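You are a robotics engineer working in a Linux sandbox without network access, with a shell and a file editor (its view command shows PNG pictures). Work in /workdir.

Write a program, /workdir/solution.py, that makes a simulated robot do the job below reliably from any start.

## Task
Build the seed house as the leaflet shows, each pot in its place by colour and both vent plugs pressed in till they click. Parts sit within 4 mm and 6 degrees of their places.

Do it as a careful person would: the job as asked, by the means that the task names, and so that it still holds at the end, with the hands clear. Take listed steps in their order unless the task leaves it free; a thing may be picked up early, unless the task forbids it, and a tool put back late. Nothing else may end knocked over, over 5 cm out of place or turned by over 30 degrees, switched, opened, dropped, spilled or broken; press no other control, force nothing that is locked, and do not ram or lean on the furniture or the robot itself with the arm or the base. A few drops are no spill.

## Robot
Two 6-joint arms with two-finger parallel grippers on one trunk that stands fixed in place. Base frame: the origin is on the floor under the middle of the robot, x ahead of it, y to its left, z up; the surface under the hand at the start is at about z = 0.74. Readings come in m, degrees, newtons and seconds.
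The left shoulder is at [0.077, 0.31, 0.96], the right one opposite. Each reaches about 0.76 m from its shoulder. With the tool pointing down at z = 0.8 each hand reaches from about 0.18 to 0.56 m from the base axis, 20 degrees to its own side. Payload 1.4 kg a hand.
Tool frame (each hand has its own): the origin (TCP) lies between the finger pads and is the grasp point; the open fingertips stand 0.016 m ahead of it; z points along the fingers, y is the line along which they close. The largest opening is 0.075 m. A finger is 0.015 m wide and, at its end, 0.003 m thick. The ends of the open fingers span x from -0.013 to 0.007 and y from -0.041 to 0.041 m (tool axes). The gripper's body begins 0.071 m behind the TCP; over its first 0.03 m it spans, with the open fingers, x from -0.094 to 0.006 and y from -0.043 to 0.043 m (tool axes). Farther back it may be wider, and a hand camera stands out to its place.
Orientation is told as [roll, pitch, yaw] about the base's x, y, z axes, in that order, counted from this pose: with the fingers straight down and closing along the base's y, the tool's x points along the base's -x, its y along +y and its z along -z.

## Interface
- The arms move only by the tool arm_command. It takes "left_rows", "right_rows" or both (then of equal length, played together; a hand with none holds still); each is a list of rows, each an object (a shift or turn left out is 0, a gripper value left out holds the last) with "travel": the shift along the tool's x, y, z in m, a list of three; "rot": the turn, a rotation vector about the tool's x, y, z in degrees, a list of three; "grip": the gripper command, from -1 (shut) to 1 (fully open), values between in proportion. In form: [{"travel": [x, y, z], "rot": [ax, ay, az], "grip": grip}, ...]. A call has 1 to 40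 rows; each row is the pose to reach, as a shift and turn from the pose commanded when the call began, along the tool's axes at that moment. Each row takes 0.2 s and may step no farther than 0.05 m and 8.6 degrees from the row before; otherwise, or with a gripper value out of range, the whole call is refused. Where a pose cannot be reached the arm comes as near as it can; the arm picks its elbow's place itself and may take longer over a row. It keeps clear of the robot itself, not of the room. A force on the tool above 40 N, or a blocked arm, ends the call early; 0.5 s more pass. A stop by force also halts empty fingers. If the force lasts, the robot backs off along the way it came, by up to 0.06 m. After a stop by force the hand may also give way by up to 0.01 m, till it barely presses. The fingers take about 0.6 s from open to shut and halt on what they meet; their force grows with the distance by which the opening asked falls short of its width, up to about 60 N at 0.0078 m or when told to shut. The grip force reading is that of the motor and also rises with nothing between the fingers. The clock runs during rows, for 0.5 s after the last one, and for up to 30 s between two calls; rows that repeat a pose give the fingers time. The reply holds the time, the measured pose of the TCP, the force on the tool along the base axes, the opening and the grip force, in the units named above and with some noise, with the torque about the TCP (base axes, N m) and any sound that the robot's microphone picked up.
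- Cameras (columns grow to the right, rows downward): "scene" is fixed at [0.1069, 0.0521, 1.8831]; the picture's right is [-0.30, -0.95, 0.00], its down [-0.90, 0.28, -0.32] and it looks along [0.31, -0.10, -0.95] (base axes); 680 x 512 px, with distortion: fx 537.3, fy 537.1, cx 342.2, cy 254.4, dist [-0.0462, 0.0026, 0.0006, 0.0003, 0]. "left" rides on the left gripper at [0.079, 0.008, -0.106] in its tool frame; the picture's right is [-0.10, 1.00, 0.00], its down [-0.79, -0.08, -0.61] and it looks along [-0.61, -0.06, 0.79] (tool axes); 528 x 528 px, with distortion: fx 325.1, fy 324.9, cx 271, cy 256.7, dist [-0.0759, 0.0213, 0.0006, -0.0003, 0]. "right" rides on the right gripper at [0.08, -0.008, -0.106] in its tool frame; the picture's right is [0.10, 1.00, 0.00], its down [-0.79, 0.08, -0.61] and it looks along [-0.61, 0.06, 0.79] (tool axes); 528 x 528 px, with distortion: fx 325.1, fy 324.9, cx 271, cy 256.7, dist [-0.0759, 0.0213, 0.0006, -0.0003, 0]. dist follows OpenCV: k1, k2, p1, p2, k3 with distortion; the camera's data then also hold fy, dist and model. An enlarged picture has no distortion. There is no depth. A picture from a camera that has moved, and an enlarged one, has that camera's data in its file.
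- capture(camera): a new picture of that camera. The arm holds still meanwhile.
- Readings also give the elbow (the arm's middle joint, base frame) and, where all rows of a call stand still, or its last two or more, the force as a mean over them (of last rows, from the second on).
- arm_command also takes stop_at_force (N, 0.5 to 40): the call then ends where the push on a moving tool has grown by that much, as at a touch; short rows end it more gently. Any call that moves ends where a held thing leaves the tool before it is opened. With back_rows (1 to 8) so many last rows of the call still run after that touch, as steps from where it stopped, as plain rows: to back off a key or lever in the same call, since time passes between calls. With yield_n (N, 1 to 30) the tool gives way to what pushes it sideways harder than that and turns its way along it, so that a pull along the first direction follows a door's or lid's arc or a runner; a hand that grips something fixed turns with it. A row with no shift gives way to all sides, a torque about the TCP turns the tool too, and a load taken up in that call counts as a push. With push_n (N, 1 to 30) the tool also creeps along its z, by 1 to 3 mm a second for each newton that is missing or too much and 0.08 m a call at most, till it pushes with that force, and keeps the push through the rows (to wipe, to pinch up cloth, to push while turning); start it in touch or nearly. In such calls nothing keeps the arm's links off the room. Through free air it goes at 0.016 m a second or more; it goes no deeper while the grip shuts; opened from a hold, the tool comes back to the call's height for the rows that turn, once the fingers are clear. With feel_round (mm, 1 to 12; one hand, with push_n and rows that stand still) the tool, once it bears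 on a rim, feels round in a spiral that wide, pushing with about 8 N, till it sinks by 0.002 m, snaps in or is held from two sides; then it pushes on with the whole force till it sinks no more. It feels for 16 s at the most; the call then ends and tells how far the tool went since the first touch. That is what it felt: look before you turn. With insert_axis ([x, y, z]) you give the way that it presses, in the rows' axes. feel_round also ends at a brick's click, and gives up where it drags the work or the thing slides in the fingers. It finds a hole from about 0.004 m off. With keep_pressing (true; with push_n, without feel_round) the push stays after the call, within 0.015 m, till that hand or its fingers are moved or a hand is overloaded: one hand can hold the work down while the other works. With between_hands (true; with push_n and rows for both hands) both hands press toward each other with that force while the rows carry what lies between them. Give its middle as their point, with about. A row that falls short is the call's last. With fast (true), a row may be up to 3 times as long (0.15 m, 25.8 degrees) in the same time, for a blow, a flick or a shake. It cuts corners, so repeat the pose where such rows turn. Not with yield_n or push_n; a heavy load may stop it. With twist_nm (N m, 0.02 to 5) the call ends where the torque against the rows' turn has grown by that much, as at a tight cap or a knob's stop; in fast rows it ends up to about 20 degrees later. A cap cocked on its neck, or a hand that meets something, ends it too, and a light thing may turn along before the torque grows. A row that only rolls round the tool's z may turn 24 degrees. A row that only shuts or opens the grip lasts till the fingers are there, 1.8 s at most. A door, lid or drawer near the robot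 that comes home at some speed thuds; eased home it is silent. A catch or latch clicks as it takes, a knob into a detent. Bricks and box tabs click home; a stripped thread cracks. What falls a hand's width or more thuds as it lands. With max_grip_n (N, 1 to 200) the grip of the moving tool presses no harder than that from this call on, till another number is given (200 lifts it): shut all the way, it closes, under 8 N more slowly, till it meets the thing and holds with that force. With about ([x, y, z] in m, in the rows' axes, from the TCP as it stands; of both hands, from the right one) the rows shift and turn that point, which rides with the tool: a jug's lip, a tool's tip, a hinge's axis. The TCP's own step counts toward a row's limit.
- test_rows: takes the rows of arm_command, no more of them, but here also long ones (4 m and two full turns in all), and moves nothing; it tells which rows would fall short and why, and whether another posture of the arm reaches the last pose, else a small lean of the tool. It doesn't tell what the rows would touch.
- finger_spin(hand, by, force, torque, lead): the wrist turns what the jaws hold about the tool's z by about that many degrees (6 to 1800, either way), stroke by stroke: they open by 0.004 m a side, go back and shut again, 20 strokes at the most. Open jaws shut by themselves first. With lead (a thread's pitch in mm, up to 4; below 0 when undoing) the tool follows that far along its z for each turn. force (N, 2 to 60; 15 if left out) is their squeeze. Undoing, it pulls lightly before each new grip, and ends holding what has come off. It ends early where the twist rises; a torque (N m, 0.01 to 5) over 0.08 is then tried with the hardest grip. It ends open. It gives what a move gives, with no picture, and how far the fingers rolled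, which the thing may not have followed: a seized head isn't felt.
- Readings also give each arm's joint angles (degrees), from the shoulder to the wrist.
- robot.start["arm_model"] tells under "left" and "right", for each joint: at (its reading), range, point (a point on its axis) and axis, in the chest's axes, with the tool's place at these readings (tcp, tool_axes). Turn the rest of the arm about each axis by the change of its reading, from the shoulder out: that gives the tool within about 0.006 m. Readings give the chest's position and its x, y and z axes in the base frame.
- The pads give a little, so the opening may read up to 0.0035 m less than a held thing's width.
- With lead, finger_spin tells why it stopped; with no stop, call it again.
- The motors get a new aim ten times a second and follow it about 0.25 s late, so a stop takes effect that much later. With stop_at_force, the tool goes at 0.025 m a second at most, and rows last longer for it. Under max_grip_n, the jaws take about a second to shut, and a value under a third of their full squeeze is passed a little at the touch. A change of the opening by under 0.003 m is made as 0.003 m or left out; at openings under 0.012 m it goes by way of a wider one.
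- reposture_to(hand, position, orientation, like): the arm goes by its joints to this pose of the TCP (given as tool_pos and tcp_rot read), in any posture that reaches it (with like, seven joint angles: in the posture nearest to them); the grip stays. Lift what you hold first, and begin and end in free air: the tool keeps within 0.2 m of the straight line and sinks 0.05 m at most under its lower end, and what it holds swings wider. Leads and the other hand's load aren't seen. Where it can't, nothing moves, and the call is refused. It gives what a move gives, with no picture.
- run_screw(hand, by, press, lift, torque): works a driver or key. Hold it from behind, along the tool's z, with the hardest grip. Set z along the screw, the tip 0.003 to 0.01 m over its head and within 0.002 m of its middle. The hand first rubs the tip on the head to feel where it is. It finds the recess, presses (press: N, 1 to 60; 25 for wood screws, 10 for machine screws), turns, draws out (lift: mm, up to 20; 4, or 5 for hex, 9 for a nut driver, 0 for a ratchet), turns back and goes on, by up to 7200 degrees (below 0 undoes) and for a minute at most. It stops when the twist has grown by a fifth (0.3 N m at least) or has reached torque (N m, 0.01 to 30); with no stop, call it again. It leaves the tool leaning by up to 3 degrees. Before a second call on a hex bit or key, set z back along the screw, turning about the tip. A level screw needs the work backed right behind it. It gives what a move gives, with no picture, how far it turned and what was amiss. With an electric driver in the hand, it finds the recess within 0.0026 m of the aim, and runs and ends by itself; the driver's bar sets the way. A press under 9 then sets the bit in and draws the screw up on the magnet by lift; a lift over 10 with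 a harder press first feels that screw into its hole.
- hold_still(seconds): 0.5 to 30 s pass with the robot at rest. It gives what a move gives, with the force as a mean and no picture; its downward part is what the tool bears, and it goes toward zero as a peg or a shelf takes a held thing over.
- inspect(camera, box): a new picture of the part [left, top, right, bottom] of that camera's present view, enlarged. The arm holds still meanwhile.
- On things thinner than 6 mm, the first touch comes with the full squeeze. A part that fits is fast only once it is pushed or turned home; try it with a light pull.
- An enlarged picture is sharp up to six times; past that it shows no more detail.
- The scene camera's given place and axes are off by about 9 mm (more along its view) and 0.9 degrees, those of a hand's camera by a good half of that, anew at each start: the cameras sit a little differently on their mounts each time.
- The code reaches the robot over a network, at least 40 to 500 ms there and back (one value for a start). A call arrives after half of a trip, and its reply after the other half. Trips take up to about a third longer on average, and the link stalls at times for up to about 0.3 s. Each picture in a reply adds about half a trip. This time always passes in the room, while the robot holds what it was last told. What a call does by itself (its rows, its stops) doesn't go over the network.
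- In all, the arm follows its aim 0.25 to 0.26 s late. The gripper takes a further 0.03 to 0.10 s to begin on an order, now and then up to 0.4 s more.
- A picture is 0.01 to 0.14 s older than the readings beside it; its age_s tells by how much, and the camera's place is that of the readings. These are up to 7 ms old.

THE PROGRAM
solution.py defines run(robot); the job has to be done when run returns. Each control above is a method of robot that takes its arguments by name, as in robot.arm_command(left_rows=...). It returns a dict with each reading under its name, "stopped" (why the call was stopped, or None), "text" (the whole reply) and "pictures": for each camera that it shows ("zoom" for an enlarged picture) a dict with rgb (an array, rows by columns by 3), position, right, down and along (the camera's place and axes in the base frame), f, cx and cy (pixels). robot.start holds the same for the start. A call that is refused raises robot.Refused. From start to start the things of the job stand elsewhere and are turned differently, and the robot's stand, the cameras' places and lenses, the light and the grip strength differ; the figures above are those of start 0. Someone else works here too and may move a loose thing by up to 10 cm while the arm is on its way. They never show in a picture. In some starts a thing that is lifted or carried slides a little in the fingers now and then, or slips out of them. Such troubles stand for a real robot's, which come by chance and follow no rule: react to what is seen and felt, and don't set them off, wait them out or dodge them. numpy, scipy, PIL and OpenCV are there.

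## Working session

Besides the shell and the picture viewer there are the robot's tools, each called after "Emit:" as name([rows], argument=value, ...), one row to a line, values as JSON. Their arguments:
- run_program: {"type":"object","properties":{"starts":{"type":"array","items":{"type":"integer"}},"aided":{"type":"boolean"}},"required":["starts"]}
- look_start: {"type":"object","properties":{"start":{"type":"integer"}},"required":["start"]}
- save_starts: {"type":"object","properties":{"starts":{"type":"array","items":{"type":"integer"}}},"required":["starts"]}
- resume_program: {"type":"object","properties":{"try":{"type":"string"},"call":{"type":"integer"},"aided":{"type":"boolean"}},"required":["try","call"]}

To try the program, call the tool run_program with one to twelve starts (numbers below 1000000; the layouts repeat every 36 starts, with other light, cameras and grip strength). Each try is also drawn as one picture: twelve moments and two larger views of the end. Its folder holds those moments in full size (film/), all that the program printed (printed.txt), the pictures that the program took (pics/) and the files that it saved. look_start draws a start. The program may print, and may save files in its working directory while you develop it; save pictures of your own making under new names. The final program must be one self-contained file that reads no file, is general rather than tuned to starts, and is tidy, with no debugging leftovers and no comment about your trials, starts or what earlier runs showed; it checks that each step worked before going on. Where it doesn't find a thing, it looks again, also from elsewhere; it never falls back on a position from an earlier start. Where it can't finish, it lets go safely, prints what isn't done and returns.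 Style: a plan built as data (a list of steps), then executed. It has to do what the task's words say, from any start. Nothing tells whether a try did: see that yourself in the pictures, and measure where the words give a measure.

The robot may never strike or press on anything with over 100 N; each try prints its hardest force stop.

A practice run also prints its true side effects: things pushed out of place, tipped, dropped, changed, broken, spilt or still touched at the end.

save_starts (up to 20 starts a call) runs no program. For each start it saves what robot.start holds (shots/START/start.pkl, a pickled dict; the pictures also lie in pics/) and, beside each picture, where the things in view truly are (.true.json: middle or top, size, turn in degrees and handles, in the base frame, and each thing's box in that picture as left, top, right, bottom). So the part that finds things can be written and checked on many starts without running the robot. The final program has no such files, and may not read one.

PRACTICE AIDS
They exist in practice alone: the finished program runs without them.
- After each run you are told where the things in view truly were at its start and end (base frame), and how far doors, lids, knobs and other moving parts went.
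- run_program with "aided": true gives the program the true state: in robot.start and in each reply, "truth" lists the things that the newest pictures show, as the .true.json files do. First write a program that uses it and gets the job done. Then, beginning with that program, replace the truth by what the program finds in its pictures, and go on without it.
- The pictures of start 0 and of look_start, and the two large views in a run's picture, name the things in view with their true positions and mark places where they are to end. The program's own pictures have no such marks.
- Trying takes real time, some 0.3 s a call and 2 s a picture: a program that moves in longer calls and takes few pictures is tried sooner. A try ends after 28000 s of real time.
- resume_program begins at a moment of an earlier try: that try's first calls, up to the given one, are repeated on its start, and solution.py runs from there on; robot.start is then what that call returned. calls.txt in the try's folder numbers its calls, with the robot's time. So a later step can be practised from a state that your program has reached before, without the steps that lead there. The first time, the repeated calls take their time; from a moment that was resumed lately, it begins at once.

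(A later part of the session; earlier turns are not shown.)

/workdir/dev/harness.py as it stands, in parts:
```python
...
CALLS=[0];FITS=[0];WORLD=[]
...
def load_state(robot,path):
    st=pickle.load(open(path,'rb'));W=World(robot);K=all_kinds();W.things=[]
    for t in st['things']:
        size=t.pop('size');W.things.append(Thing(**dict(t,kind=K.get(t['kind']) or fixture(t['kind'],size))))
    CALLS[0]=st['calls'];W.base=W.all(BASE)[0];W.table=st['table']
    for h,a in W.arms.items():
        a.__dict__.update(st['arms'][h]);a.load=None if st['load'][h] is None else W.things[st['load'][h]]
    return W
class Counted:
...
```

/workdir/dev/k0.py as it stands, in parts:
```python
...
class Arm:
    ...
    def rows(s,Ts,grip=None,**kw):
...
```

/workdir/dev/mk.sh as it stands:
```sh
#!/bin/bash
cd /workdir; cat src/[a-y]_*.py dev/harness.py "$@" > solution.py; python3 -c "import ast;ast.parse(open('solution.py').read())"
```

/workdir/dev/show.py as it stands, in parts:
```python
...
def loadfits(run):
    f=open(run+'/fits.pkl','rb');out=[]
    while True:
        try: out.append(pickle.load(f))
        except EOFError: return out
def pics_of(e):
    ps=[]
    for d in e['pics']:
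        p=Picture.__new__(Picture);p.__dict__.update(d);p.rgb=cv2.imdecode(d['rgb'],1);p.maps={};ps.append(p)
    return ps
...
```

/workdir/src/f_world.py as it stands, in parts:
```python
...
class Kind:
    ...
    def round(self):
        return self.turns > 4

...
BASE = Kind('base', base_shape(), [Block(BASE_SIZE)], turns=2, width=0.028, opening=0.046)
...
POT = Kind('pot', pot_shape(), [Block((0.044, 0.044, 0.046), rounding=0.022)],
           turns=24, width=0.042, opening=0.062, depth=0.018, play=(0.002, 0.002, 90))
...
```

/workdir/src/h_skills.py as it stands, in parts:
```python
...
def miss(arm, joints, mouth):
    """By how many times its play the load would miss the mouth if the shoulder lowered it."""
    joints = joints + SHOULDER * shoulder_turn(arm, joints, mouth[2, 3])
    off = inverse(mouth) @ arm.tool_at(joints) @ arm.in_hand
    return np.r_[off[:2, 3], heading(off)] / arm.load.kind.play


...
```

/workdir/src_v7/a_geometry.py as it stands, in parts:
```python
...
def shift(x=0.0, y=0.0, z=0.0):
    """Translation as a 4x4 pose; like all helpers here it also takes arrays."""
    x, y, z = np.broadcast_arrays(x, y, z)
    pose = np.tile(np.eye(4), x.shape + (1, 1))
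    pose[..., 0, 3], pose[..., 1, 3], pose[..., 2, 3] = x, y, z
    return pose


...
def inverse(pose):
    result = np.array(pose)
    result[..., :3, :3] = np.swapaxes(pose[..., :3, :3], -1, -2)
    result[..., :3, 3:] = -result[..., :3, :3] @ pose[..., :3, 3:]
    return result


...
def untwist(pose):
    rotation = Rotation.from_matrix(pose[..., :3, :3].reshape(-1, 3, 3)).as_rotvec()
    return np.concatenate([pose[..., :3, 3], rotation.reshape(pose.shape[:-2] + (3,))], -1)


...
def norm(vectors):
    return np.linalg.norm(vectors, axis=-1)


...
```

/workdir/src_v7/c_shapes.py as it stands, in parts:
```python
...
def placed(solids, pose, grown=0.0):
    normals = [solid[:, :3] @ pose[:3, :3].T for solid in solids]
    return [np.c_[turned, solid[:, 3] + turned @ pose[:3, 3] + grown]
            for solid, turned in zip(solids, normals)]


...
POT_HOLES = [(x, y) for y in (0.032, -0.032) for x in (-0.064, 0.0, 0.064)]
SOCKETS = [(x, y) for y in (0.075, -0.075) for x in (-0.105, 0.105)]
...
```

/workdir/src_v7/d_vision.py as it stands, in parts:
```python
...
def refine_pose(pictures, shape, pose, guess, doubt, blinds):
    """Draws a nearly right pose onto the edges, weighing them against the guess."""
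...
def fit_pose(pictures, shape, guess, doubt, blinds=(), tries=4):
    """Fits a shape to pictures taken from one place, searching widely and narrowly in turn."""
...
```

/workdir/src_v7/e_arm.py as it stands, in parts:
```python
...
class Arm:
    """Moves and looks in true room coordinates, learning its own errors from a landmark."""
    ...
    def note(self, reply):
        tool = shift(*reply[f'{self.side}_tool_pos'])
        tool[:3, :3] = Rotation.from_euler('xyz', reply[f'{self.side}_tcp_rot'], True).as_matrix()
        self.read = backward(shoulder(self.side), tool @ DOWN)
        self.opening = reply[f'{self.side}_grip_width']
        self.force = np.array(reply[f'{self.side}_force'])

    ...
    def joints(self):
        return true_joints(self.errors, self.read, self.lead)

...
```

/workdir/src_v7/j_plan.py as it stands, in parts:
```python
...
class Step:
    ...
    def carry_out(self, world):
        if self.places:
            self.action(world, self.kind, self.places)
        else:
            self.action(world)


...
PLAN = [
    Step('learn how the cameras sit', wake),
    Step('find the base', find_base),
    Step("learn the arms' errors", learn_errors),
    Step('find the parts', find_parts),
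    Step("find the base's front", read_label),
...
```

```bash
cd /workdir && grep -v "stops so far\|STATE" runs/050_start167/trace.txt | awk '$1>=206 && $1<=290' | cut -c1-140 | head -70;  grep -v "stops so far\|STATE" runs/050_start157/trace.txt | awk '$1>=159 && $1<=195' | cut -c1-140 | head -50
```

```text
 206       fit ? 0.64 331 [ 7.6 -0.6  1.3 -0.1 -0.1 -0.3] #125
 206       fit pot 0.95 85 [ 0.5 -0.8  0.4  0.4  0.2 -0. ] #126
 206   SEATED orange pot [ 0.5 -0.8  0.4  0.4  0.2 -0. ]
 206 STEP stand the posts in their sockets cpu 88
 206 TAKE post right cost 0.08 lean 30 [ 0.39 -0.4 ] -> [0.44 0.07 0.75]
 209       fit post 0.88 128 [-0.5  1.9  0.1 -1.  -0.1  0.8] #127
 211   closed 0.0194 off [ 3.8  0.   4.1 -0.6 -0.7  0.1]
 213       fit post 0.9 136 [-3.4 -2.3  0.5 -0.9  0.6  0.1] #128
 215       fit post 0.89 135 [-0.2  0.4  0.1  0.2  0.  -0. ] #129
 215       fit ? 0.68 123 [ 3.   3.1  0.5 -0.3  0.4 -0.6] #130
 215    obs [-3.4  1.7 15.9 -0.1  0.2  0.5] new [-0.2  0.4  0.1] miss [-7.4 -2.5  0.3] 
 223       fit post 0.88 138 [-1.   0.2  1.1  0.2  0.9 -0.3] #131
 223       fit ? 0.7 116 [ 2.5  3.2  1.  -0.1  0.5 -0.6] #132
 223    obs [ 4.7  3.   6.3  1.   0.2 -0.5] new [-1.   0.2  1.1] miss [ 3.1  1.4 -0.3] 
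 226       fit post 0.89 138 [-0.   0.1 -0.   0.1  0.2  0. ] #133
 226       fit ? 0.67 116 [ 3.4  3.5  1.  -0.1  0.3 -1.1] #134
 226    obs [ 4.   3.   6.1  1.   0.6 -0.3] new [-0.   0.1 -0. ] miss [ 2.5  1.4 -0.2] 
 229       fit post 0.88 139 [ 0.   0.1 -0.   0.1 -0.1  0.1] #135
 229       fit ? 0.61 112 [ 3.7  3.6  0.   0.  -0.1 -0.6] #136
 229    obs [ 4.1  2.3  7.4  0.9  0.4 -0.4] new [ 0.   0.1 -0. ] miss [ 2.3  0.3 -0.3] 
 235       fit post 0.91 139 [-0.1  0.1  0.1  0.1  0.1 -0. ] #137
 235       fit ? 0.64 110 [ 2.7  3.   1.2 -0.1  0.4 -1. ] #138
 235    obs [ 6.1  1.9  7.5  0.9  0.2 -0.5] new [-0.1  0.1  0.1] miss [ 4.2 -0.  -0.3] 
 239       fit post 0.91 139 [ 0.1  0.1 -0.1  0.   0.1  0. ] #139
 239       fit ? 0.63 107 [ 3.4  3.6 -0.   0.1 -0.1 -0.7] #140
 239    obs [5.5 3.9 7.1 1.1 0.6 0.2] new [ 0.1  0.1 -0.1] miss [3.7 2.1 0.1] 
 253       fit post 0.89 141 [ 0.1  0.3 -0.   0.2  0.   0.2] #141
 253       fit ? 0.66 109 [ 2.5  2.2  0.5  0.2 -0.  -0.4] #142
 253    obs [4.6 0.5 4.8 0.8 0.5 0.4] new [ 0.1  0.3 -0. ] miss [ 3.4 -0.7  0.2] 
 270       fit post 0.91 141 [ 0.   0.3  0.   0.1 -0.   0.2] #143
 270       fit ? 0.65 116 [ 2.7  3.2  0.2  0.  -0.  -0.5] #144
 270    obs [4.  1.  3.4 1.3 0.2 0.6] new [0.  0.3 0. ] miss [3.1 0.1 0.4] 
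 279       fit post 0.9 138 [-0.3  0.1  0.4  0.1 -0.3 -0.3] #145
 279       fit ? 0.67 111 [ 2.9  4.   0.8  0.   0.2 -0.3] #146
 279    obs [ 6.   3.   6.1  1.5 -0.4  0.4] new [-0.3  0.1  0.4] miss [4.4 1.4 0.2] 
 283       fit post 0.9 135 [-0.   0.   0.1  0.  -0.1 -0.1] #147
 283       fit ? 0.67 110 [ 2.9  3.3  0.   0.1 -0.1 -0.6] #148
 283    obs [ 4.3  2.6  6.6  1.5 -0.2  0.3] new [-0.   0.   0.1] miss [2.6 0.9 0.2] 
 284    dip [-6.6 -5.9  2.6]
 285       fit post 0.9 135 [-0.1 -0.   0.1 -0.   0.  -0.1] #149
 285       fit ? 0.63 117 [ 3.7  3.4  0.7 -0.2  0.3 -1.1] #150
 285    obs [ 6.3  2.  -0.4  1.   0.3  0.3] new [-0.1 -0.   0.1] miss [6.4 2.1 0.2] 
 159       fit ? 0.72 282 [ 1.4  1.1 -1.1 -0.2 -0.  -0.3] #104
 159       fit pot 0.92 80 [-0.   1.3 -0.3 -0.  -0.3 -0. ] #105
 159   SEATED orange pot [-0.   1.3 -0.3 -0.  -0.3 -0. ]
 159 STEP stand the posts in their sockets cpu 64
 159 TAKE post right cost 0.03 lean 5 [ 0.43 -0.24] -> [ 0.41 -0.    0.75]
 162       fit post 0.68 161 [-4.   2.2 -1.5  0.1 -0.2  2.1] #106
 164   closed 0.0193 off [ 2.9  0.   3.7  0.  -0.7 -0.3]
 166       fit post 0.85 133 [ 2.1  0.8 -2.1 -0.1 -0.   3.2] #107
 168       fit post 0.86 174 [-0.2 -0.1 -1.2 -0.1  0.3  0.7] #108
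 168       fit ? 0.7 243 [-0.5  3.9 -2.3 -0.   0.4  0.1] #109
 168    obs [ 2.6 -0.1 14.  -0.6  0.5  0.5] new [-0.2 -0.1 -1.2] miss [-2.3 -3.4  0.3] 
 171       fit post 0.82 177 [ 0.   0.  -0.2 -0.   0.5 -0. ] #110
 171       fit ? 0.7 245 [-0.2  3.3 -2.  -0.1  0.4  0. ] #111
 171    obs [ 1.8  2.1  6.6  0.7 -0.4 -0. ] new [ 0.   0.  -0.2] miss [-0.5  0.5 -0. ] 
 172    dip [-7.3 -6.   1. ]
 173       fit post 0.85 156 [ 0.  -0.  -0.5  0.  -0.2  0. ] #112
 173       fit ? 0.76 237 [-0.6  3.5 -2.6  0.1  0.3 -0. ] #113
 173    obs [-0.9 -0.3 -3.8 -0.3  0.6  0.1] new [ 0.  -0.  -0.5] miss [0.5 0.7 0. ] IN
 174    home False [-0.6 -0.4 18.1  0.4 -0.5  0. ]
 175       fit post 0.87 149 [ 0.3  0.   0.2  0.  -0.2 -0. ] #114
 175       fit ? 0.72 237 [-0.4  3.  -3.   0.1  0.4 -0.1] #115
 175    obs [-1.8 -0.3 -0.4  0.3 -0.7  0.1] new [0.3 0.  0.2] miss [-1.6 -0.2  0. ] 
 178       fit post 0.86 173 [-0.1 -0.   0.  -0.   0.1 -0. ] #116
 178       fit ? 0.72 233 [-0.3  3.2 -1.1 -0.   0.3 -0.1] #117
 178    obs [ 1.2  1.1  6.4  0.5 -0.5 -0.1] new [-0.1 -0.   0. ] miss [-1.  -0.5 -0. ] 
 179    dip [-4.3 -3.3  2.2]
 180       fit post 0.87 149 [ 0.1  0.   0.1  0.  -0.1  0.1] #118
 180       fit ? 0.76 228 [-0.5  3.8 -2.8  0.1  0.3  0.1] #119
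 180    obs [ 1.2 -0.1 -1.9 -0.2  0.1 -0.2] new [0.1 0.  0.1] miss [ 1.9  0.4 -0.1] 
 182       fit post 0.86 174 [-0.1 -0.  -0.1  0.   0.1 -0.1] #120
 182       fit ? 0.73 231 [ 0.1  3.7 -1.2  0.   0.2  0.1] #121
 182    obs [ 1.6  0.8  5.6  0.5 -0.7 -0.1] new [-0.1 -0.  -0.1] miss [-0.4 -0.6 -0.1] 
 183    dip [1.9 1.3 4.4]
 184       fit post 0.87 150 [-0.   0.   0.  -0.  -0.   0.1] #122
 184       fit ? 0.75 230 [-0.4  3.6 -3.   0.1  0.3 -0. ] #123
 184    obs [ 1.1 -0.4 -2.1 -0.1  0.1 -0.1] new [-0.  0.  0.] miss [ 1.9  0.2 -0. ] 
 187       fit post 0.82 177 [-0.2 -0.   0.4 -0.   0.3 -0. ] #124
 187       fit ? 0.72 234 [ 0.1  3.8 -1.8  0.   0.3  0.1] #125
 187    obs [ 1.4  1.6  7.1  0.7 -0.6 -0.1] new [-0.2 -0.   0.4] miss [-1.2 -0.2 -0. ] 
 192       fit post 0.83 176 [ 0.   0.  -0.2 -0.   0.1 -0. ] #126
 192       fit ? 0.75 228 [-0.   3.8 -2.2 -0.1  0.4  0.1] #127
 192    obs [ 2.6  2.3  6.9  0.9 -0.7 -0.1] new [ 0.   0.  -0.2] miss [ 0.1  0.6 -0. ] 
 193    dip [-6.3 -5.9  2.1]
 194       fit post 0.88 149 [ 0.2  0.  -0.2  0.  -0.3  0.1] #128
 194       fit ? 0.76 230 [ 0.3  4.5 -2.9  0.1  0.3  0.1] #129
 194    obs [ 1.  -0.3 -1.9  0.1 -0.1  0.1] new [ 0.2  0.  -0.2] miss [1.7 0.2 0. ] 
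```

```bash
cd /workdir && cat > dev/cmp.py <<'EOF'
exec(open('/workdir/dev/show.py').read().split("if __name__")[0])
def mm(T): return (untwist(T)*np.r_[[1000]*3,[57.3]*3]).round(1)
F=loadfits(sys.argv[1])
for i in map(int,sys.argv[2:]):
    e=F[i];ps=pics_of(e)
    pots=[s for x,y in POT_HOLES for s in placed(POT.shape.solids,e['guess']@shift(x,y,.010),0.001)]
    new=refine_pose(ps,BASE.shape,e['fit'],e['guess'],e['doubt'],e['blinds']+pots)
    old=fit_pose(ps,BASE.shape,e['guess'],e['doubt'],e['blinds']+pots)
    post=F[i-1]['fit'];seat=min((shift(x,y,.028) for x,y in SOCKETS),key=lambda s:norm((e['guess']@s-post)[:3,3]))
    print(i,*[('%s %.2f %d'%(n,a,p),mm(inverse(e['guess']@seat)@f@seat).tolist()) for n,a,p,f in(('rough',e['agreement'],0,e['fit']),('new',new.agreement,new.points,new.pose),('old',old.agreement,old.points,old.pose))])
EOF
python3 dev/cmp.py runs/050_start167 130 132 136 142 148 150; python3 dev/cmp.py runs/050_start157 109 111 113 119 121; python3 dev/show.py runs/050_start167 148 147c 150; cp pics/a.png pics/b.png;  python3 dev/show.py runs/050_start157 119 118c 114c
```

```text
130 ('rough 0.68 0', [4.0, 4.4, 0.8, -0.3, 0.4, -0.6]) ('new 0.98 44', [3.8, 3.9, -0.3, -0.1, -0.1, -0.6]) ('old 1.00 44', [3.8, 3.9, -0.3, -0.1, -0.1, -0.6])
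132 ('rough 0.70 0', [3.5, 4.3, 1.7, -0.1, 0.5, -0.6]) ('new 0.98 43', [3.3, 3.8, 0.3, -0.0, -0.0, -0.5]) ('old 0.98 43', [3.3, 3.8, 0.3, -0.0, -0.0, -0.5])
136 ('rough 0.61 0', [4.5, 4.7, -0.0, 0.0, -0.1, -0.6]) ('new 0.95 43', [4.5, 5.0, -0.1, -0.1, -0.1, -0.8]) ('old 0.95 43', [4.5, 5.0, -0.2, -0.1, -0.1, -0.8])
142 ('rough 0.66 0', [3.1, 2.9, 0.7, 0.2, -0.0, -0.4]) ('new 0.98 41', [2.9, 4.2, -0.3, -0.1, -0.1, -0.6]) ('old 1.00 41', [2.9, 4.2, -0.3, -0.1, -0.1, -0.6])
148 ('rough 0.67 0', [3.7, 4.3, 0.1, 0.1, -0.1, -0.6]) ('new 0.98 43', [3.7, 4.4, 0.0, -0.0, -0.0, -0.6]) ('old 0.98 43', [3.7, 4.4, 0.0, -0.0, -0.0, -0.6])
150 ('rough 0.63 0', [5.4, 5.6, 1.0, -0.2, 0.3, -1.1]) ('new 0.95 42', [4.9, 4.9, -0.3, -0.1, -0.1, -0.8]) ('old 0.95 42', [4.9, 4.9, -0.3, -0.1, -0.1, -0.8])
109 ('rough 0.70 0', [-0.3, 3.8, -1.6, -0.0, 0.4, 0.1]) ('new 0.59 71', [-0.3, 4.2, -0.4, 0.1, 0.1, 0.1]) ('old 0.61 71', [-0.3, 4.2, -0.5, 0.1, 0.1, 0.1])
111 ('rough 0.70 0', [-0.0, 3.3, -1.3, -0.1, 0.4, 0.0]) ('new 0.64 72', [-0.0, 3.5, -0.4, 0.1, 0.1, -0.0]) ('old 0.64 72', [-0.0, 3.5, -0.5, 0.1, 0.1, -0.0])
113 ('rough 0.76 0', [-0.4, 3.5, -2.1, 0.1, 0.3, -0.0]) ('new 0.67 60', [-0.6, 4.3, -0.5, 0.1, 0.1, -0.1]) ('old 0.70 64', [-2.4, 3.9, -1.0, 0.1, 0.1, 0.0])
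119 ('rough 0.76 0', [-0.3, 3.6, -2.3, 0.1, 0.3, 0.1]) ('new 0.68 63', [-0.5, 4.7, -0.4, 0.1, -0.0, 0.0]) ('old 0.70 63', [-0.6, 4.9, -0.0, 0.0, -0.0, -0.1])
121 ('rough 0.73 0', [0.3, 3.5, -0.8, 0.0, 0.2, 0.1]) ('new 0.64 69', [0.2, 3.7, -0.2, 0.0, -0.0, 0.1]) ('old 0.64 69', [0.2, 3.7, -0.2, 0.0, -0.0, 0.1])
```

View /workdir/pics/b.png

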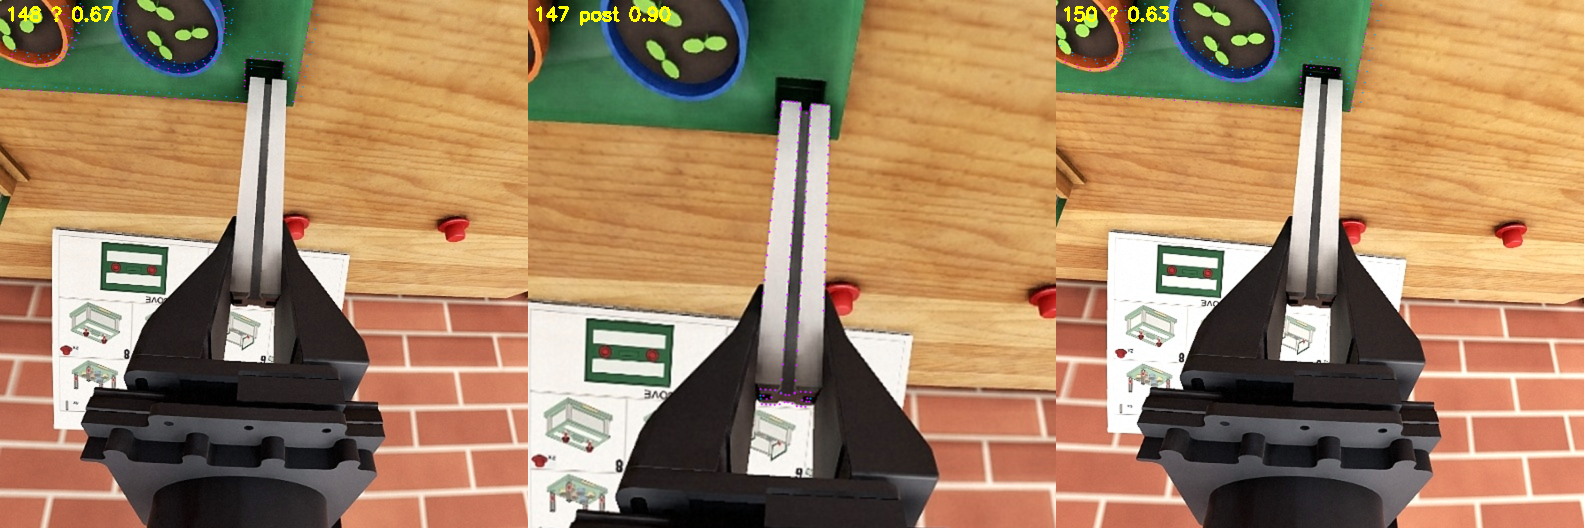

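View /workdir/pics/a.png

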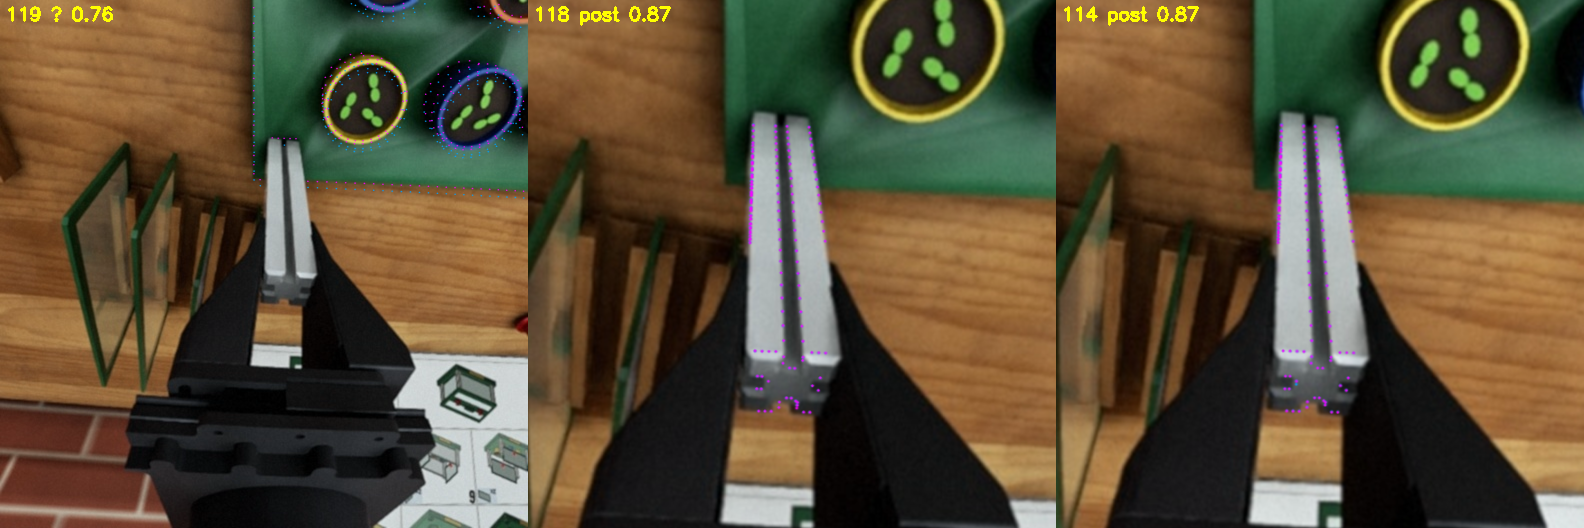

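```bash
cd /workdir && cat > dev/yaw.py <<'EOF'
import sys,re,numpy as np,glob
def nums(s): return np.array([float(v) for v in s.strip('[] ').split()])
kind=sys.argv[1];rows=[]
for d in sorted(sum([glob.glob('runs/%s_*'%r) for r in sys.argv[2:]],[])):
    segs=[]
    for l in open(d+'/trace.txt'):
        if 'TAKE' in l: segs.append([])
        if segs: segs[-1].append(l)
    for s in segs:
        if kind not in s[0]: continue
        tot=None;first=None;dips=0
        for l in s:
            if 'closed' in l: tot=nums(re.findall(r'\[.*?\]',l)[0])
            elif tot is not None and 'fit '+kind in l and first is None: tot=tot+nums(re.findall(r'\[.*?\]',l)[0])
            elif ' dip ' in l:
                dips+=1
                if first is None: first=tot
            elif 'let go' in l: break
        if first is not None: rows.append((d[5:],s[0].split()[0],re.search(r'lean (\d+)',s[0]).group(1),dips,first))
for r in rows:
    if r[3]>2 or abs(r[4][5])>2: print(*r[:4],r[4].round(1))
A=np.array([r[4] for r in rows]);n=np.array([r[3] for r in rows])
print(len(A),A.mean(0).round(2),A.std(0).round(2))
for lo,hi in((0,.5),(.5,1),(1,1.5),(1.5,2),(2,9)):
    m=(abs(A[:,5])>=lo)&(abs(A[:,5])<hi);print(lo,hi,m.sum(),n[m].mean().round(2) if m.any() else '')
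EOF
python3 dev/yaw.py post 034 039 046 050
cat > dev/t54.py <<'EOF'
def run(robot):
    R=Counted(robot);R.start=robot.start|robot.hold_still(seconds=0.5)
    W=load_state(R,'/workdir/runs/050_start167/s206.pkl')
    s=Arm.send;M=[None];_lu=line_up
    def send(a,aims,opening=None):
        b=a.read.copy();s(a,aims,opening)
        if M[0] is not None: note('      send',(a.aim-b).round(2),(a.read-b).round(2),miss(a,a.joints,M[0]).round(1))
    Arm.send=send
    lk=Arm.look
    def look(a,region=None):
        b=a.read.copy();p=lk(a,region);note('      look',(a.read-b).round(2));return p
    Arm.look=look
    def lu(arm,mouth):
        M[0]=mouth;left=miss(arm,arm.joints,mouth);note('    line',arm.joints.round(),left.round(1),(100*(np.array([miss(arm,arm.joints+n,mouth) for n in .01*np.eye(6)])-left)).round(1).tolist());_lu(arm,mouth);M[0]=None
        if CALLS[0]>260: raise SystemError
    globals()['line_up']=lu
    try: PLAN[8].carry_out(W)
    except SystemError: pass
EOF
dev/mk.sh dev/full.py dev/t54.py
```

```text
034_start43 210 40 4 [-1.1 -1.   3.  -0.9  0.7 -0.3]
034_start47 178 15 10 [-3.8 -0.3  2.   0.4 -0.4  3.1]
034_start47 368 15 12 [-3.   0.1  2.   0.2  0.2 -0.9]
034_start47 483 45 4 [-1.7 -1.1  1.4 -0.1  1.1  1. ]
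034_start51 186 25 3 [-2.5  0.2  4.1  0.4 -0.1  0.6]
034_start51 242 50 4 [-2.1 -0.9  3.1 -0.5 -0.   0.4]
034_start58 170 45 5 [-2.5 -0.5  4.2 -0.   1.  -0.3]
034_start60 199 30 3 [ 6.1  1.2  4.   0.3 -0.4  0.4]
034_start65 202 10 5 [ 6.2 -0.6  3.6 -1.2 -1.   1.5]
034_start65 249 35 3 [ 5.   0.6  2.7 -0.2  0.2  0.1]
034_start67 205 15 3 [ 0.4  0.4  5.9  0.3  0.2 -0.1]
034_start67 310 30 3 [ 0.5  1.7  7.   1.  -0.1 -0.4]
034_start67 369 5 3 [-0.9  1.  -7.5  0.7  1.  -0.4]
039_start101 200 0 4 [ 4.4 -1.1  3.2 -1.1 -0.4  0.2]
039_start48 159 35 5 [-0.2  0.   0.4 -0.1  0.7 -0.1]
039_start61 236 25 5 [ 1.   0.   3.7  0.3 -0.7  0.6]
039_start79 172 40 3 [-0.9 -0.2  3.5  0.   2.5 -0.2]
039_start83 215 50 3 [-1.6 -1.1  3.9 -0.6  0.4  0.5]
039_start87 193 50 5 [-3.6  0.1  2.6  0.2  0.8 -0.7]
039_start91 245 25 3 [ 5.1 -0.9  2.9 -0.7 -1.   0.2]
039_start92 163 45 5 [-2.  -1.2  3.6 -0.7  0.1 -0.4]
039_start92 281 15 3 [-3.6 -0.4  0.8 -0.2  0.8 -0.7]
039_start94 170 40 3 [ 0.3 -0.3  1.1  0.2 -0.8  0.7]
039_start94 265 10 4 [-3.5 -0.4  1.3 -0.2  1.   0.1]
046_start110 177 40 5 [ 2.3 -1.5  4.1 -1.   0.6 -0.8]
046_start111 166 20 3 [-3.7 -1.3  4.1 -0.3  0.6 -0.5]
046_start123 216 50 3 [-3.5  0.   1.6  0.3  0.2  0.2]
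046_start126 178 50 4 [-1.9 -0.8  2.9 -0.4  0.5 -0.8]
046_start127 223 25 3 [ 4.8  0.9  6.   0.6 -0.4  0.4]
050_start142 183 25 4 [ 1.3 -0.7  2.3 -0.7  0.7  2.1]
050_start142 286 10 5 [ 2.6 -0.9 -0.4 -0.9  0.4  2.9]
050_start142 336 10 3 [ 1.5 -0.5 -1.1 -0.7  0.4  2.4]
050_start142 372 20 3 [ 5.2 -0.8  1.4 -0.8  0.6  1.8]
050_start146 192 35 3 [ 2.2 -0.6  4.4 -0.5  0.6 -0.1]
050_start149 187 25 5 [ 2.2 -1.1  4.  -0.4  0.8 -0. ]
050_start152 167 45 3 [-0.5 -0.4  3.1 -0.3  0.2  0.4]
050_start154 197 25 7 [-5.9  0.5  6.1  1.   0.1  1.4]
050_start154 268 10 3 [-2.7  0.7  5.5  1.2  0.6  2.1]
050_start154 325 25 3 [-0.2  0.8  0.7  0.9  0.3 -1.1]
050_start157 159 5 15 [ 4.8  0.7  0.2 -0.2  0.1  3.6]
050_start157 294 25 16 [ 0.6  1.   3.2 -1.1 -0.9  3.2]
050_start160 327 0 3 [-2.9 -0.5  0.9  0.   0.5  1.7]
050_start167 206 30 22 [-1.  -0.6  6.3 -0.4  0.7  0. ]
050_start167 1454 10 11 [ 0.  -0.6  6.6 -0.5 -0.3  0.4]
193 [-0.06 -0.28  2.12 -0.19  0.11  0.06] [2.74 1.08 2.27 0.7  0.62 0.83]
0 0.5 112 1.87
0.5 1 51 1.8
1 1.5 14 2.07
1.5 2 8 2.25
2 9 8 7.25
```

Emit:
resume_program(try="050_start167", call=206)

```text
start 167: the program ran to its end; ended at 617 s after 67 calls; force stops 0; side effects: sh post3 is still touched; picture: runs/051_start167/film.png
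truly, at the start (base frame, m): seed house base middle [0.503, -0.016, 0.754], turned -90.0 degrees; seedling pot middle [0.354, 0.0, 0.763], turned -35.0 degrees; seedling pot middle [0.559, 0.182, 0.763], turned -22.0 degrees; seedling pot middle [0.337, 0.23, 0.763], turned -150.0 degrees; seedling pot middle [0.518, 0.29, 0.763], turned 61.0 degrees; seedling pot middle [0.441, 0.293, 0.763], turned 74.0 degrees; seedling pot middle [0.412, 0.19, 0.763], turned 1.0 degrees; corner post middle [0.494, -0.383, 0.808], turned -82.0 degrees; corner post middle [0.546, -0.376, 0.808], turned -82.0 degrees; corner post middle [0.443, -0.391, 0.808], turned -82.0 degrees; corner post middle [0.391, -0.398, 0.808], turned -82.0 degrees; long pane middle [0.534, -0.292, 0.796], turned -3.0 degrees; long pane middle [0.536, -0.256, 0.796], turned -3.0 degrees; short pane middle [0.538, -0.22, 0.796], turned -3.0 degrees; short pane middle [0.539, -0.184, 0.796], turned -3.0 degrees; seed house roof middle [0.496, 0.501, 0.758], turned 44.0 degrees
truly, at the end (base frame, m): seed house base middle [0.366, -0.041, 0.754], turned -90.0 degrees; seedling pot middle [0.335, -0.042, 0.773], turned -110.0 degrees; seedling pot middle [0.333, -0.105, 0.773], turned -141.0 degrees; seedling pot middle [0.334, 0.024, 0.773], turned -150.0 degrees; seedling pot middle [0.399, -0.106, 0.773], turned 1.0 degrees; seedling pot middle [0.4, 0.023, 0.773], turned 74.0 degrees; seedling pot middle [0.399, -0.042, 0.773], turned -45.0 degrees; corner post middle [0.494, -0.383, 0.808], turned -82.0 degrees; corner post middle [0.545, -0.376, 0.808], turned -82.0 degrees; corner post middle [0.442, -0.391, 0.808], turned -82.0 degrees; corner post middle [0.447, 0.065, 0.832], turned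 -90.0 degrees; long pane middle [0.534, -0.292, 0.796], turned -3.0 degrees; long pane middle [0.536, -0.256, 0.796], turned -3.0 degrees; short pane middle [0.538, -0.22, 0.796], turned -3.0 degrees; short pane middle [0.539, -0.184, 0.796], turned -3.0 degrees; seed house roof middle [0.496, 0.501, 0.758], turned 44.0 degrees
```

```bash
cd /workdir; wc -l src/*.py; ls runs | tail -5; grep -v "stops so far\| fit \|STATE" runs/051_start167/trace.txt | cut -c1-260 | head -120
```

```text
    97 src/a_geometry.py
    66 src/b_kinematics.py
   203 src/c_shapes.py
   217 src/d_vision.py
   248 src/e_arm.py
   376 src/f_world.py
   314 src/g_survey.py
   385 src/h_skills.py
   250 src/i_choices.py
   190 src/j_plan.py
  2346 total
050_start157
050_start160
050_start164
050_start167
051_start167
 206 TAKE post right cost 0.08 lean 30 [ 0.39 -0.4 ] -> [0.44 0.07 0.75]
 209       look [ 0.34  0.61 -0.34 -0.41 -0.11  0.32]
 211   closed 0.0194 off [ 3.   0.   4.2 -0.3 -0.6  0. ]
 213       look [ 0.37  0.65 -0.42 -0.33 -0.14  0.34]
 215       look [-0.26  0.83 -1.12  0.23  0.06 -0.26]
 215    obs [-5.   4.6 16.9  0.1  1.1  0.4] new [-1.2  0.3  1.4] miss [-9.2  0.2  0.2] 
 216     line [ 46.  48.  64.  45. -21.  42.] [-2.7 -1.4  0.1] [[-6.3, 6.8, 0.7], [-0.0, -0.0, -0.0], [-3.0, -3.2, -0.0], [-3.7, -3.9, -0.0], [-3.0, 3.4, 0.3], [-0.0, 1.6, -0.6]]
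 217       send [ 0.    0.    0.   -0.96 -0.6   0.  ] [ 0.06  0.03  0.35 -0.55  0.02  0.08] [-1.9 -0.1  0.1]
 218       send [ 0.   -1.01  0.   -0.66 -0.8   0.  ] [-0.05  0.01 -0.22 -0.01 -0.08 -0.03] [-0.9  0.2  0.1]
 219       look [-0.22  0.69 -0.98  0.16  0.12 -0.3 ]
 219    obs [ 2.6  1.7  4.3  0.7 -0.3  0.1] new [-0.2  0.1  0.1] miss [1.5 0.5 0.1] 
 219     line [ 46.  48.  63.  45. -21.  42.] [1.5 0.5 0.1] [[-6.4, 6.9, 0.7], [0.0, 0.0, 0.0], [-3.0, -3.1, -0.0], [-3.7, -3.9, -0.0], [-3.0, 3.4, 0.3], [-0.0, 1.6, -0.6]]
 220       send [ 0.   -1.08  0.    0.7   0.54  0.  ] [ 0.22 -0.73  0.36  0.72  0.26  0.3 ] [-3.4 -1.6  0. ]
 221       send [ 0.    0.    0.   -0.89 -0.61  0.  ] [-0.    0.03 -0.04 -0.41 -0.02 -0.06] [-1.7 -0.1  0.1]
 222       send [ 0.    0.    0.   -0.61 -0.74  0.  ] [ 0.   -0.   -0.02  0.02  0.    0.  ] [-1.7 -0.1  0.1]
 223       send [ 0.    0.    0.   -0.77 -0.89  0.  ] [ 0.01  0.12 -0.21  0.1  -0.47  0.09] [-0.1 -1.2 -0.1]
 224       send [0.  0.  0.  0.  0.  0.9] [ 0.   -0.1   0.11  0.07  0.01  0.65] [-0.8 -0.7 -0.5]
 225       send [ 0.    0.    0.   -0.91  0.    0.  ] [ 0.02  0.07  0.26 -0.79  0.    0.03] [ 1.3  1.6 -0.5]
 226       send [0.   0.   0.   0.92 0.   0.  ] [-0.07 -0.11  0.4   0.62  0.15 -0.08] [-2.5 -1.8 -0.4]
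 227       send [ 0.    0.    0.   -0.94 -0.62  0.  ] [ 0.05 -0.02  0.04 -0.35 -0.12  0.01] [-1.1 -0.9 -0.4]
 228       send [ 0.    0.    0.   -0.76  0.    0.  ] [ 0.07  0.04 -0.1   0.04  0.01 -0.03] [-1.1 -0.6 -0.4]
 229       send [ 0.    0.    0.   -0.91  0.    0.  ] [-0.01 -0.05  0.57 -1.01  0.05  0.07] [ 0.9  1.8 -0.4]
 230       send [ 0.   -0.85  0.    0.86 -0.63  0.  ] [ 0.06 -0.09  0.16  0.06 -0.13  0.  ] [ 0.3  0.9 -0.5]
 231       send [ 0.   -0.94  0.    0.    0.   -0.78] [ 0.04 -0.18  0.32 -0.29  0.04 -0.29] [ 0.1  0.9 -0.3]
 232       send [ 0.    0.    0.    0.    0.   -0.88] [-0.02  0.09 -0.06  0.05  0.08 -0.16] [-0.1  0.9 -0.1]
 233       send [ 0.   -1.04  0.    0.    0.   -1.04] [ 0.05 -0.23  0.31 -0.37  0.05 -0.67] [-0.   0.6  0.3]
 234       send [ 0.    0.    0.    0.   -0.62  0.  ] [-0.04  0.05  0.1  -0.13 -0.02  0.06] [0.3 0.8 0.2]
 235       send [ 0.   -1.11  0.    0.82  0.    0.  ] [ 0.03 -0.11 -0.01  0.13 -0.01  0.03] [-0.2  0.4  0.2]
 236       look [-0.29  0.82 -1.07  0.2   0.17 -0.32]
 236    obs [ 4.4  3.   3.3  1.3 -0.8  0.5] new [-0.   0.5  0. ] miss [3.6 2.1 0.4] 
 236     line [ 46.  48.  64.  43. -21.  42.] [3.6 2.1 0.4] [[-6.4, 6.9, 0.7], [0.0, 0.0, -0.0], [-3.0, -3.1, 0.0], [-3.7, -3.8, 0.0], [-3.0, 3.4, 0.3], [-0.0, 1.6, -0.6]]
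 237       send [ 0.   -1.26  0.    1.17  0.62  0.  ] [ 0.09 -0.61  0.58  0.79  0.17  0.23] [-2.1 -1.2  0.3]
 238       send [ 0.    0.    0.   -0.83 -0.57  0.  ] [ 0.03  0.01  0.1  -0.64 -0.2   0.01] [0.4 0.4 0.3]
 239       send [ 0.   -0.95  0.    0.39  0.    0.  ] [ 0.09 -0.15  0.2   0.21  0.03 -0.01] [-1.6 -0.4  0.4]
 240       send [ 0.    0.    0.   -0.47 -0.6   0.  ] [ 0.    0.08  0.   -0.05 -0.04 -0.07] [-1.4 -0.4  0.4]
 241       send [ 0.   -1.04  0.   -0.57 -0.65  0.  ] [ 0.02 -0.09 -0.03 -0.02 -0.   -0.03] [-1.4 -0.1  0.4]
 242       send [ 0.    0.    0.   -0.66 -0.78  0.  ] [ 0.06  0.09  0.1  -0.25 -0.09  0.03] [-0.9  0.6  0.4]
 243       send [ 0.   -1.18  0.    0.   -0.88  0.  ] [-0.02 -0.12  0.02  0.08 -0.28 -0.03] [-0.4 -0.8  0.4]
 244       look [-0.29  0.83 -1.14  0.25  0.13 -0.35]
 244    obs [ 4.   1.   3.7  0.9 -0.8  0.7] new [ 0.   0.2 -0. ] miss [3.1 0.  0.4] 
 244     line [ 46.  48.  64.  44. -21.  41.] [3.1 0.  0.4] [[-6.4, 6.9, 0.7], [0.0, 0.0, -0.0], [-3.0, -3.1, 0.0], [-3.7, -3.8, 0.0], [-2.9, 3.4, 0.3], [-0.0, 1.6, -0.6]]
 245       send [ 0.   -1.18  0.    0.82  0.85  0.  ] [ 0.12 -0.85  1.14  0.27  0.73  0.15] [-4.2 -1.2  0.6]
 246       send [ 0.    0.    0.   -1.2  -0.72  0.  ] [ 0.06  0.14 -0.1  -1.02 -0.19  0.05] [0.1 2.9 0.6]
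 247       send [ 0.   -0.89  0.65  0.    0.   -1.61] [ 0.01 -0.02  0.05  0.27  0.09 -1.29] [-1.3 -0.1  1.4]
 248       send [ 0.   -0.99  0.   -0.5  -0.62  0.  ] [ 0.04 -0.03 -0.    0.03 -0.16  0.03] [-1.2 -0.4  1.3]
 249       send [ 0.    0.    0.   -0.65 -0.59  0.  ] [-0.01 -0.13  0.35 -0.65 -0.   -0.07] [0.1 0.9 1.4]
 250       send [ 0.   -1.22  0.72  0.   -0.65  0.  ] [-0.02 -0.29  0.54 -0.25  0.01 -0.02] [-0.5  0.1  1.4]
 251       send [ 0.   -1.17  0.    0.   -0.72  0.68] [ 0.06  0.08 -0.18  0.17 -0.25  0.25] [-0.2 -0.2  1.2]
 252       send [ 0.    0.    0.    0.   -0.61  0.67] [-0.03  0.11 -0.11  0.11 -0.01  0.54] [-0.2  0.5  0.9]
 253       send [ 0.   -1.38  0.    0.   -0.69  0.33] [ 0.   -0.23  0.26 -0.07 -0.1  -0.1 ] [-0.4 -0.5  0.9]
 254       send [ 0.    0.    0.    0.   -0.67  0.75] [-0.02  0.16 -0.11  0.11 -0.05  0.47] [-0.3 -0.   0.6]
 255       send [ 0.   -1.45  0.   -0.31 -0.65  0.  ] [ 0.06 -0.22  0.24 -0.11 -0.19 -0.08] [-0.2 -1.   0.6]
 256       look [-0.28  0.7  -0.93  0.1   0.13 -0.29]
 256    obs [ 4.1  0.9  3.9  1.2 -1.1  1.3] new [0.  0.3 0. ] miss [ 3.1 -0.2  0.9] 
 256     line [ 46.  47.  65.  43. -21.  41.] [ 3.1 -0.2  0.9] [[-6.4, 6.9, 0.7], [0.0, 0.0, -0.0], [-3.0, -3.1, 0.0], [-3.7, -3.8, 0.0], [-2.9, 3.4, 0.3], [-0.1, 1.6, -0.6]]
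 257       send [ 0.   -1.42  0.99  0.    0.84  0.  ] [ 0.1  -0.93  1.53 -0.57  0.3   0.11] [-0.9 -0.9  1. ]
 258       send [ 0.   -0.86  0.   -0.68  0.    0.5 ] [ 0.04 -0.03 -0.03 -0.25 -0.01  0.27] [-0.2  0.8  0.8]
 259       send [ 0.   -1.01  0.4   0.   -0.64  0.  ] [-0.05 -0.43  0.86 -0.41 -0.16 -0.13] [-0.7 -1.2  0.8]
 260       send [ 0.    0.    0.   -0.69  0.    0.52] [ 0.02  0.16 -0.18 -0.12  0.14  0.14] [-0.2  0.6  0.8]
 261       send [ 0.   -0.97  0.19  0.   -0.61  0.  ] [-0.01 -0.13  0.16 -0.08 -0.1   0.06] [-0.1  0.1  0.7]
 262       send [ 0.   -1.01  0.    0.   -0.53  0.47] [-0.01 -0.02  0.04 -0.05  0.04 -0.1 ] [-0.1  0.1  0.8]
 263       send [ 0.   -1.15  0.    0.   -0.59  0.62] [ 0.07 -0.15  0.24 -0.15 -0.1   0.04] [-0.3 -0.1  0.8]
 264       send [ 0.    0.    0.    0.   -0.6   0.69] [ 0.04  0.13 -0.13  0.17 -0.08  0.53] [-0.5  0.6  0.5]
 265       send [ 0.   -1.25  0.    0.   -0.69  0.  ] [-0.02 -0.26  0.39 -0.28  0.02 -0.08] [-0.7  0.3  0.5]
 266       send [ 0.    0.    0.    0.   -0.78  0.55] [ 0.02  0.03  0.08 -0.11 -0.15  0.01] [-0.2 -0.   0.5]
 267       send [ 0.   -1.27  0.    0.    0.    0.  ] [ 0.    0.03 -0.19  0.21  0.11 -0.06] [-0.6  0.   0.6]
 268       send [ 0.    0.    0.    0.   -0.74  0.7 ] [-0.03 -0.02  0.2  -0.17 -0.18  0.22] [-0.1 -0.2  0.4]
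 269       send [ 0.   -1.46  0.    0.    0.    0.  ] [ 0.09 -0.22  0.27 -0.12  0.08 -0.04] [-1.  -0.   0.4]
 270       send [ 0.    0.    0.   -0.65 -0.75  0.  ] [ 0.04  0.1  -0.08  0.06 -0.09  0.06] [-1.   0.   0.4]
 271       send [ 0.   -1.47  0.   -0.77 -0.79  0.  ] [-0.12 -0.21  0.08 -0.61 -0.15 -0.04] [1.6 1.3 0.4]
 272       send [ 0.   -1.56  0.52  0.    0.    0.  ] [-0.02 -0.21  0.36 -0.07  0.09 -0.16] [0.5 0.4 0.5]
```

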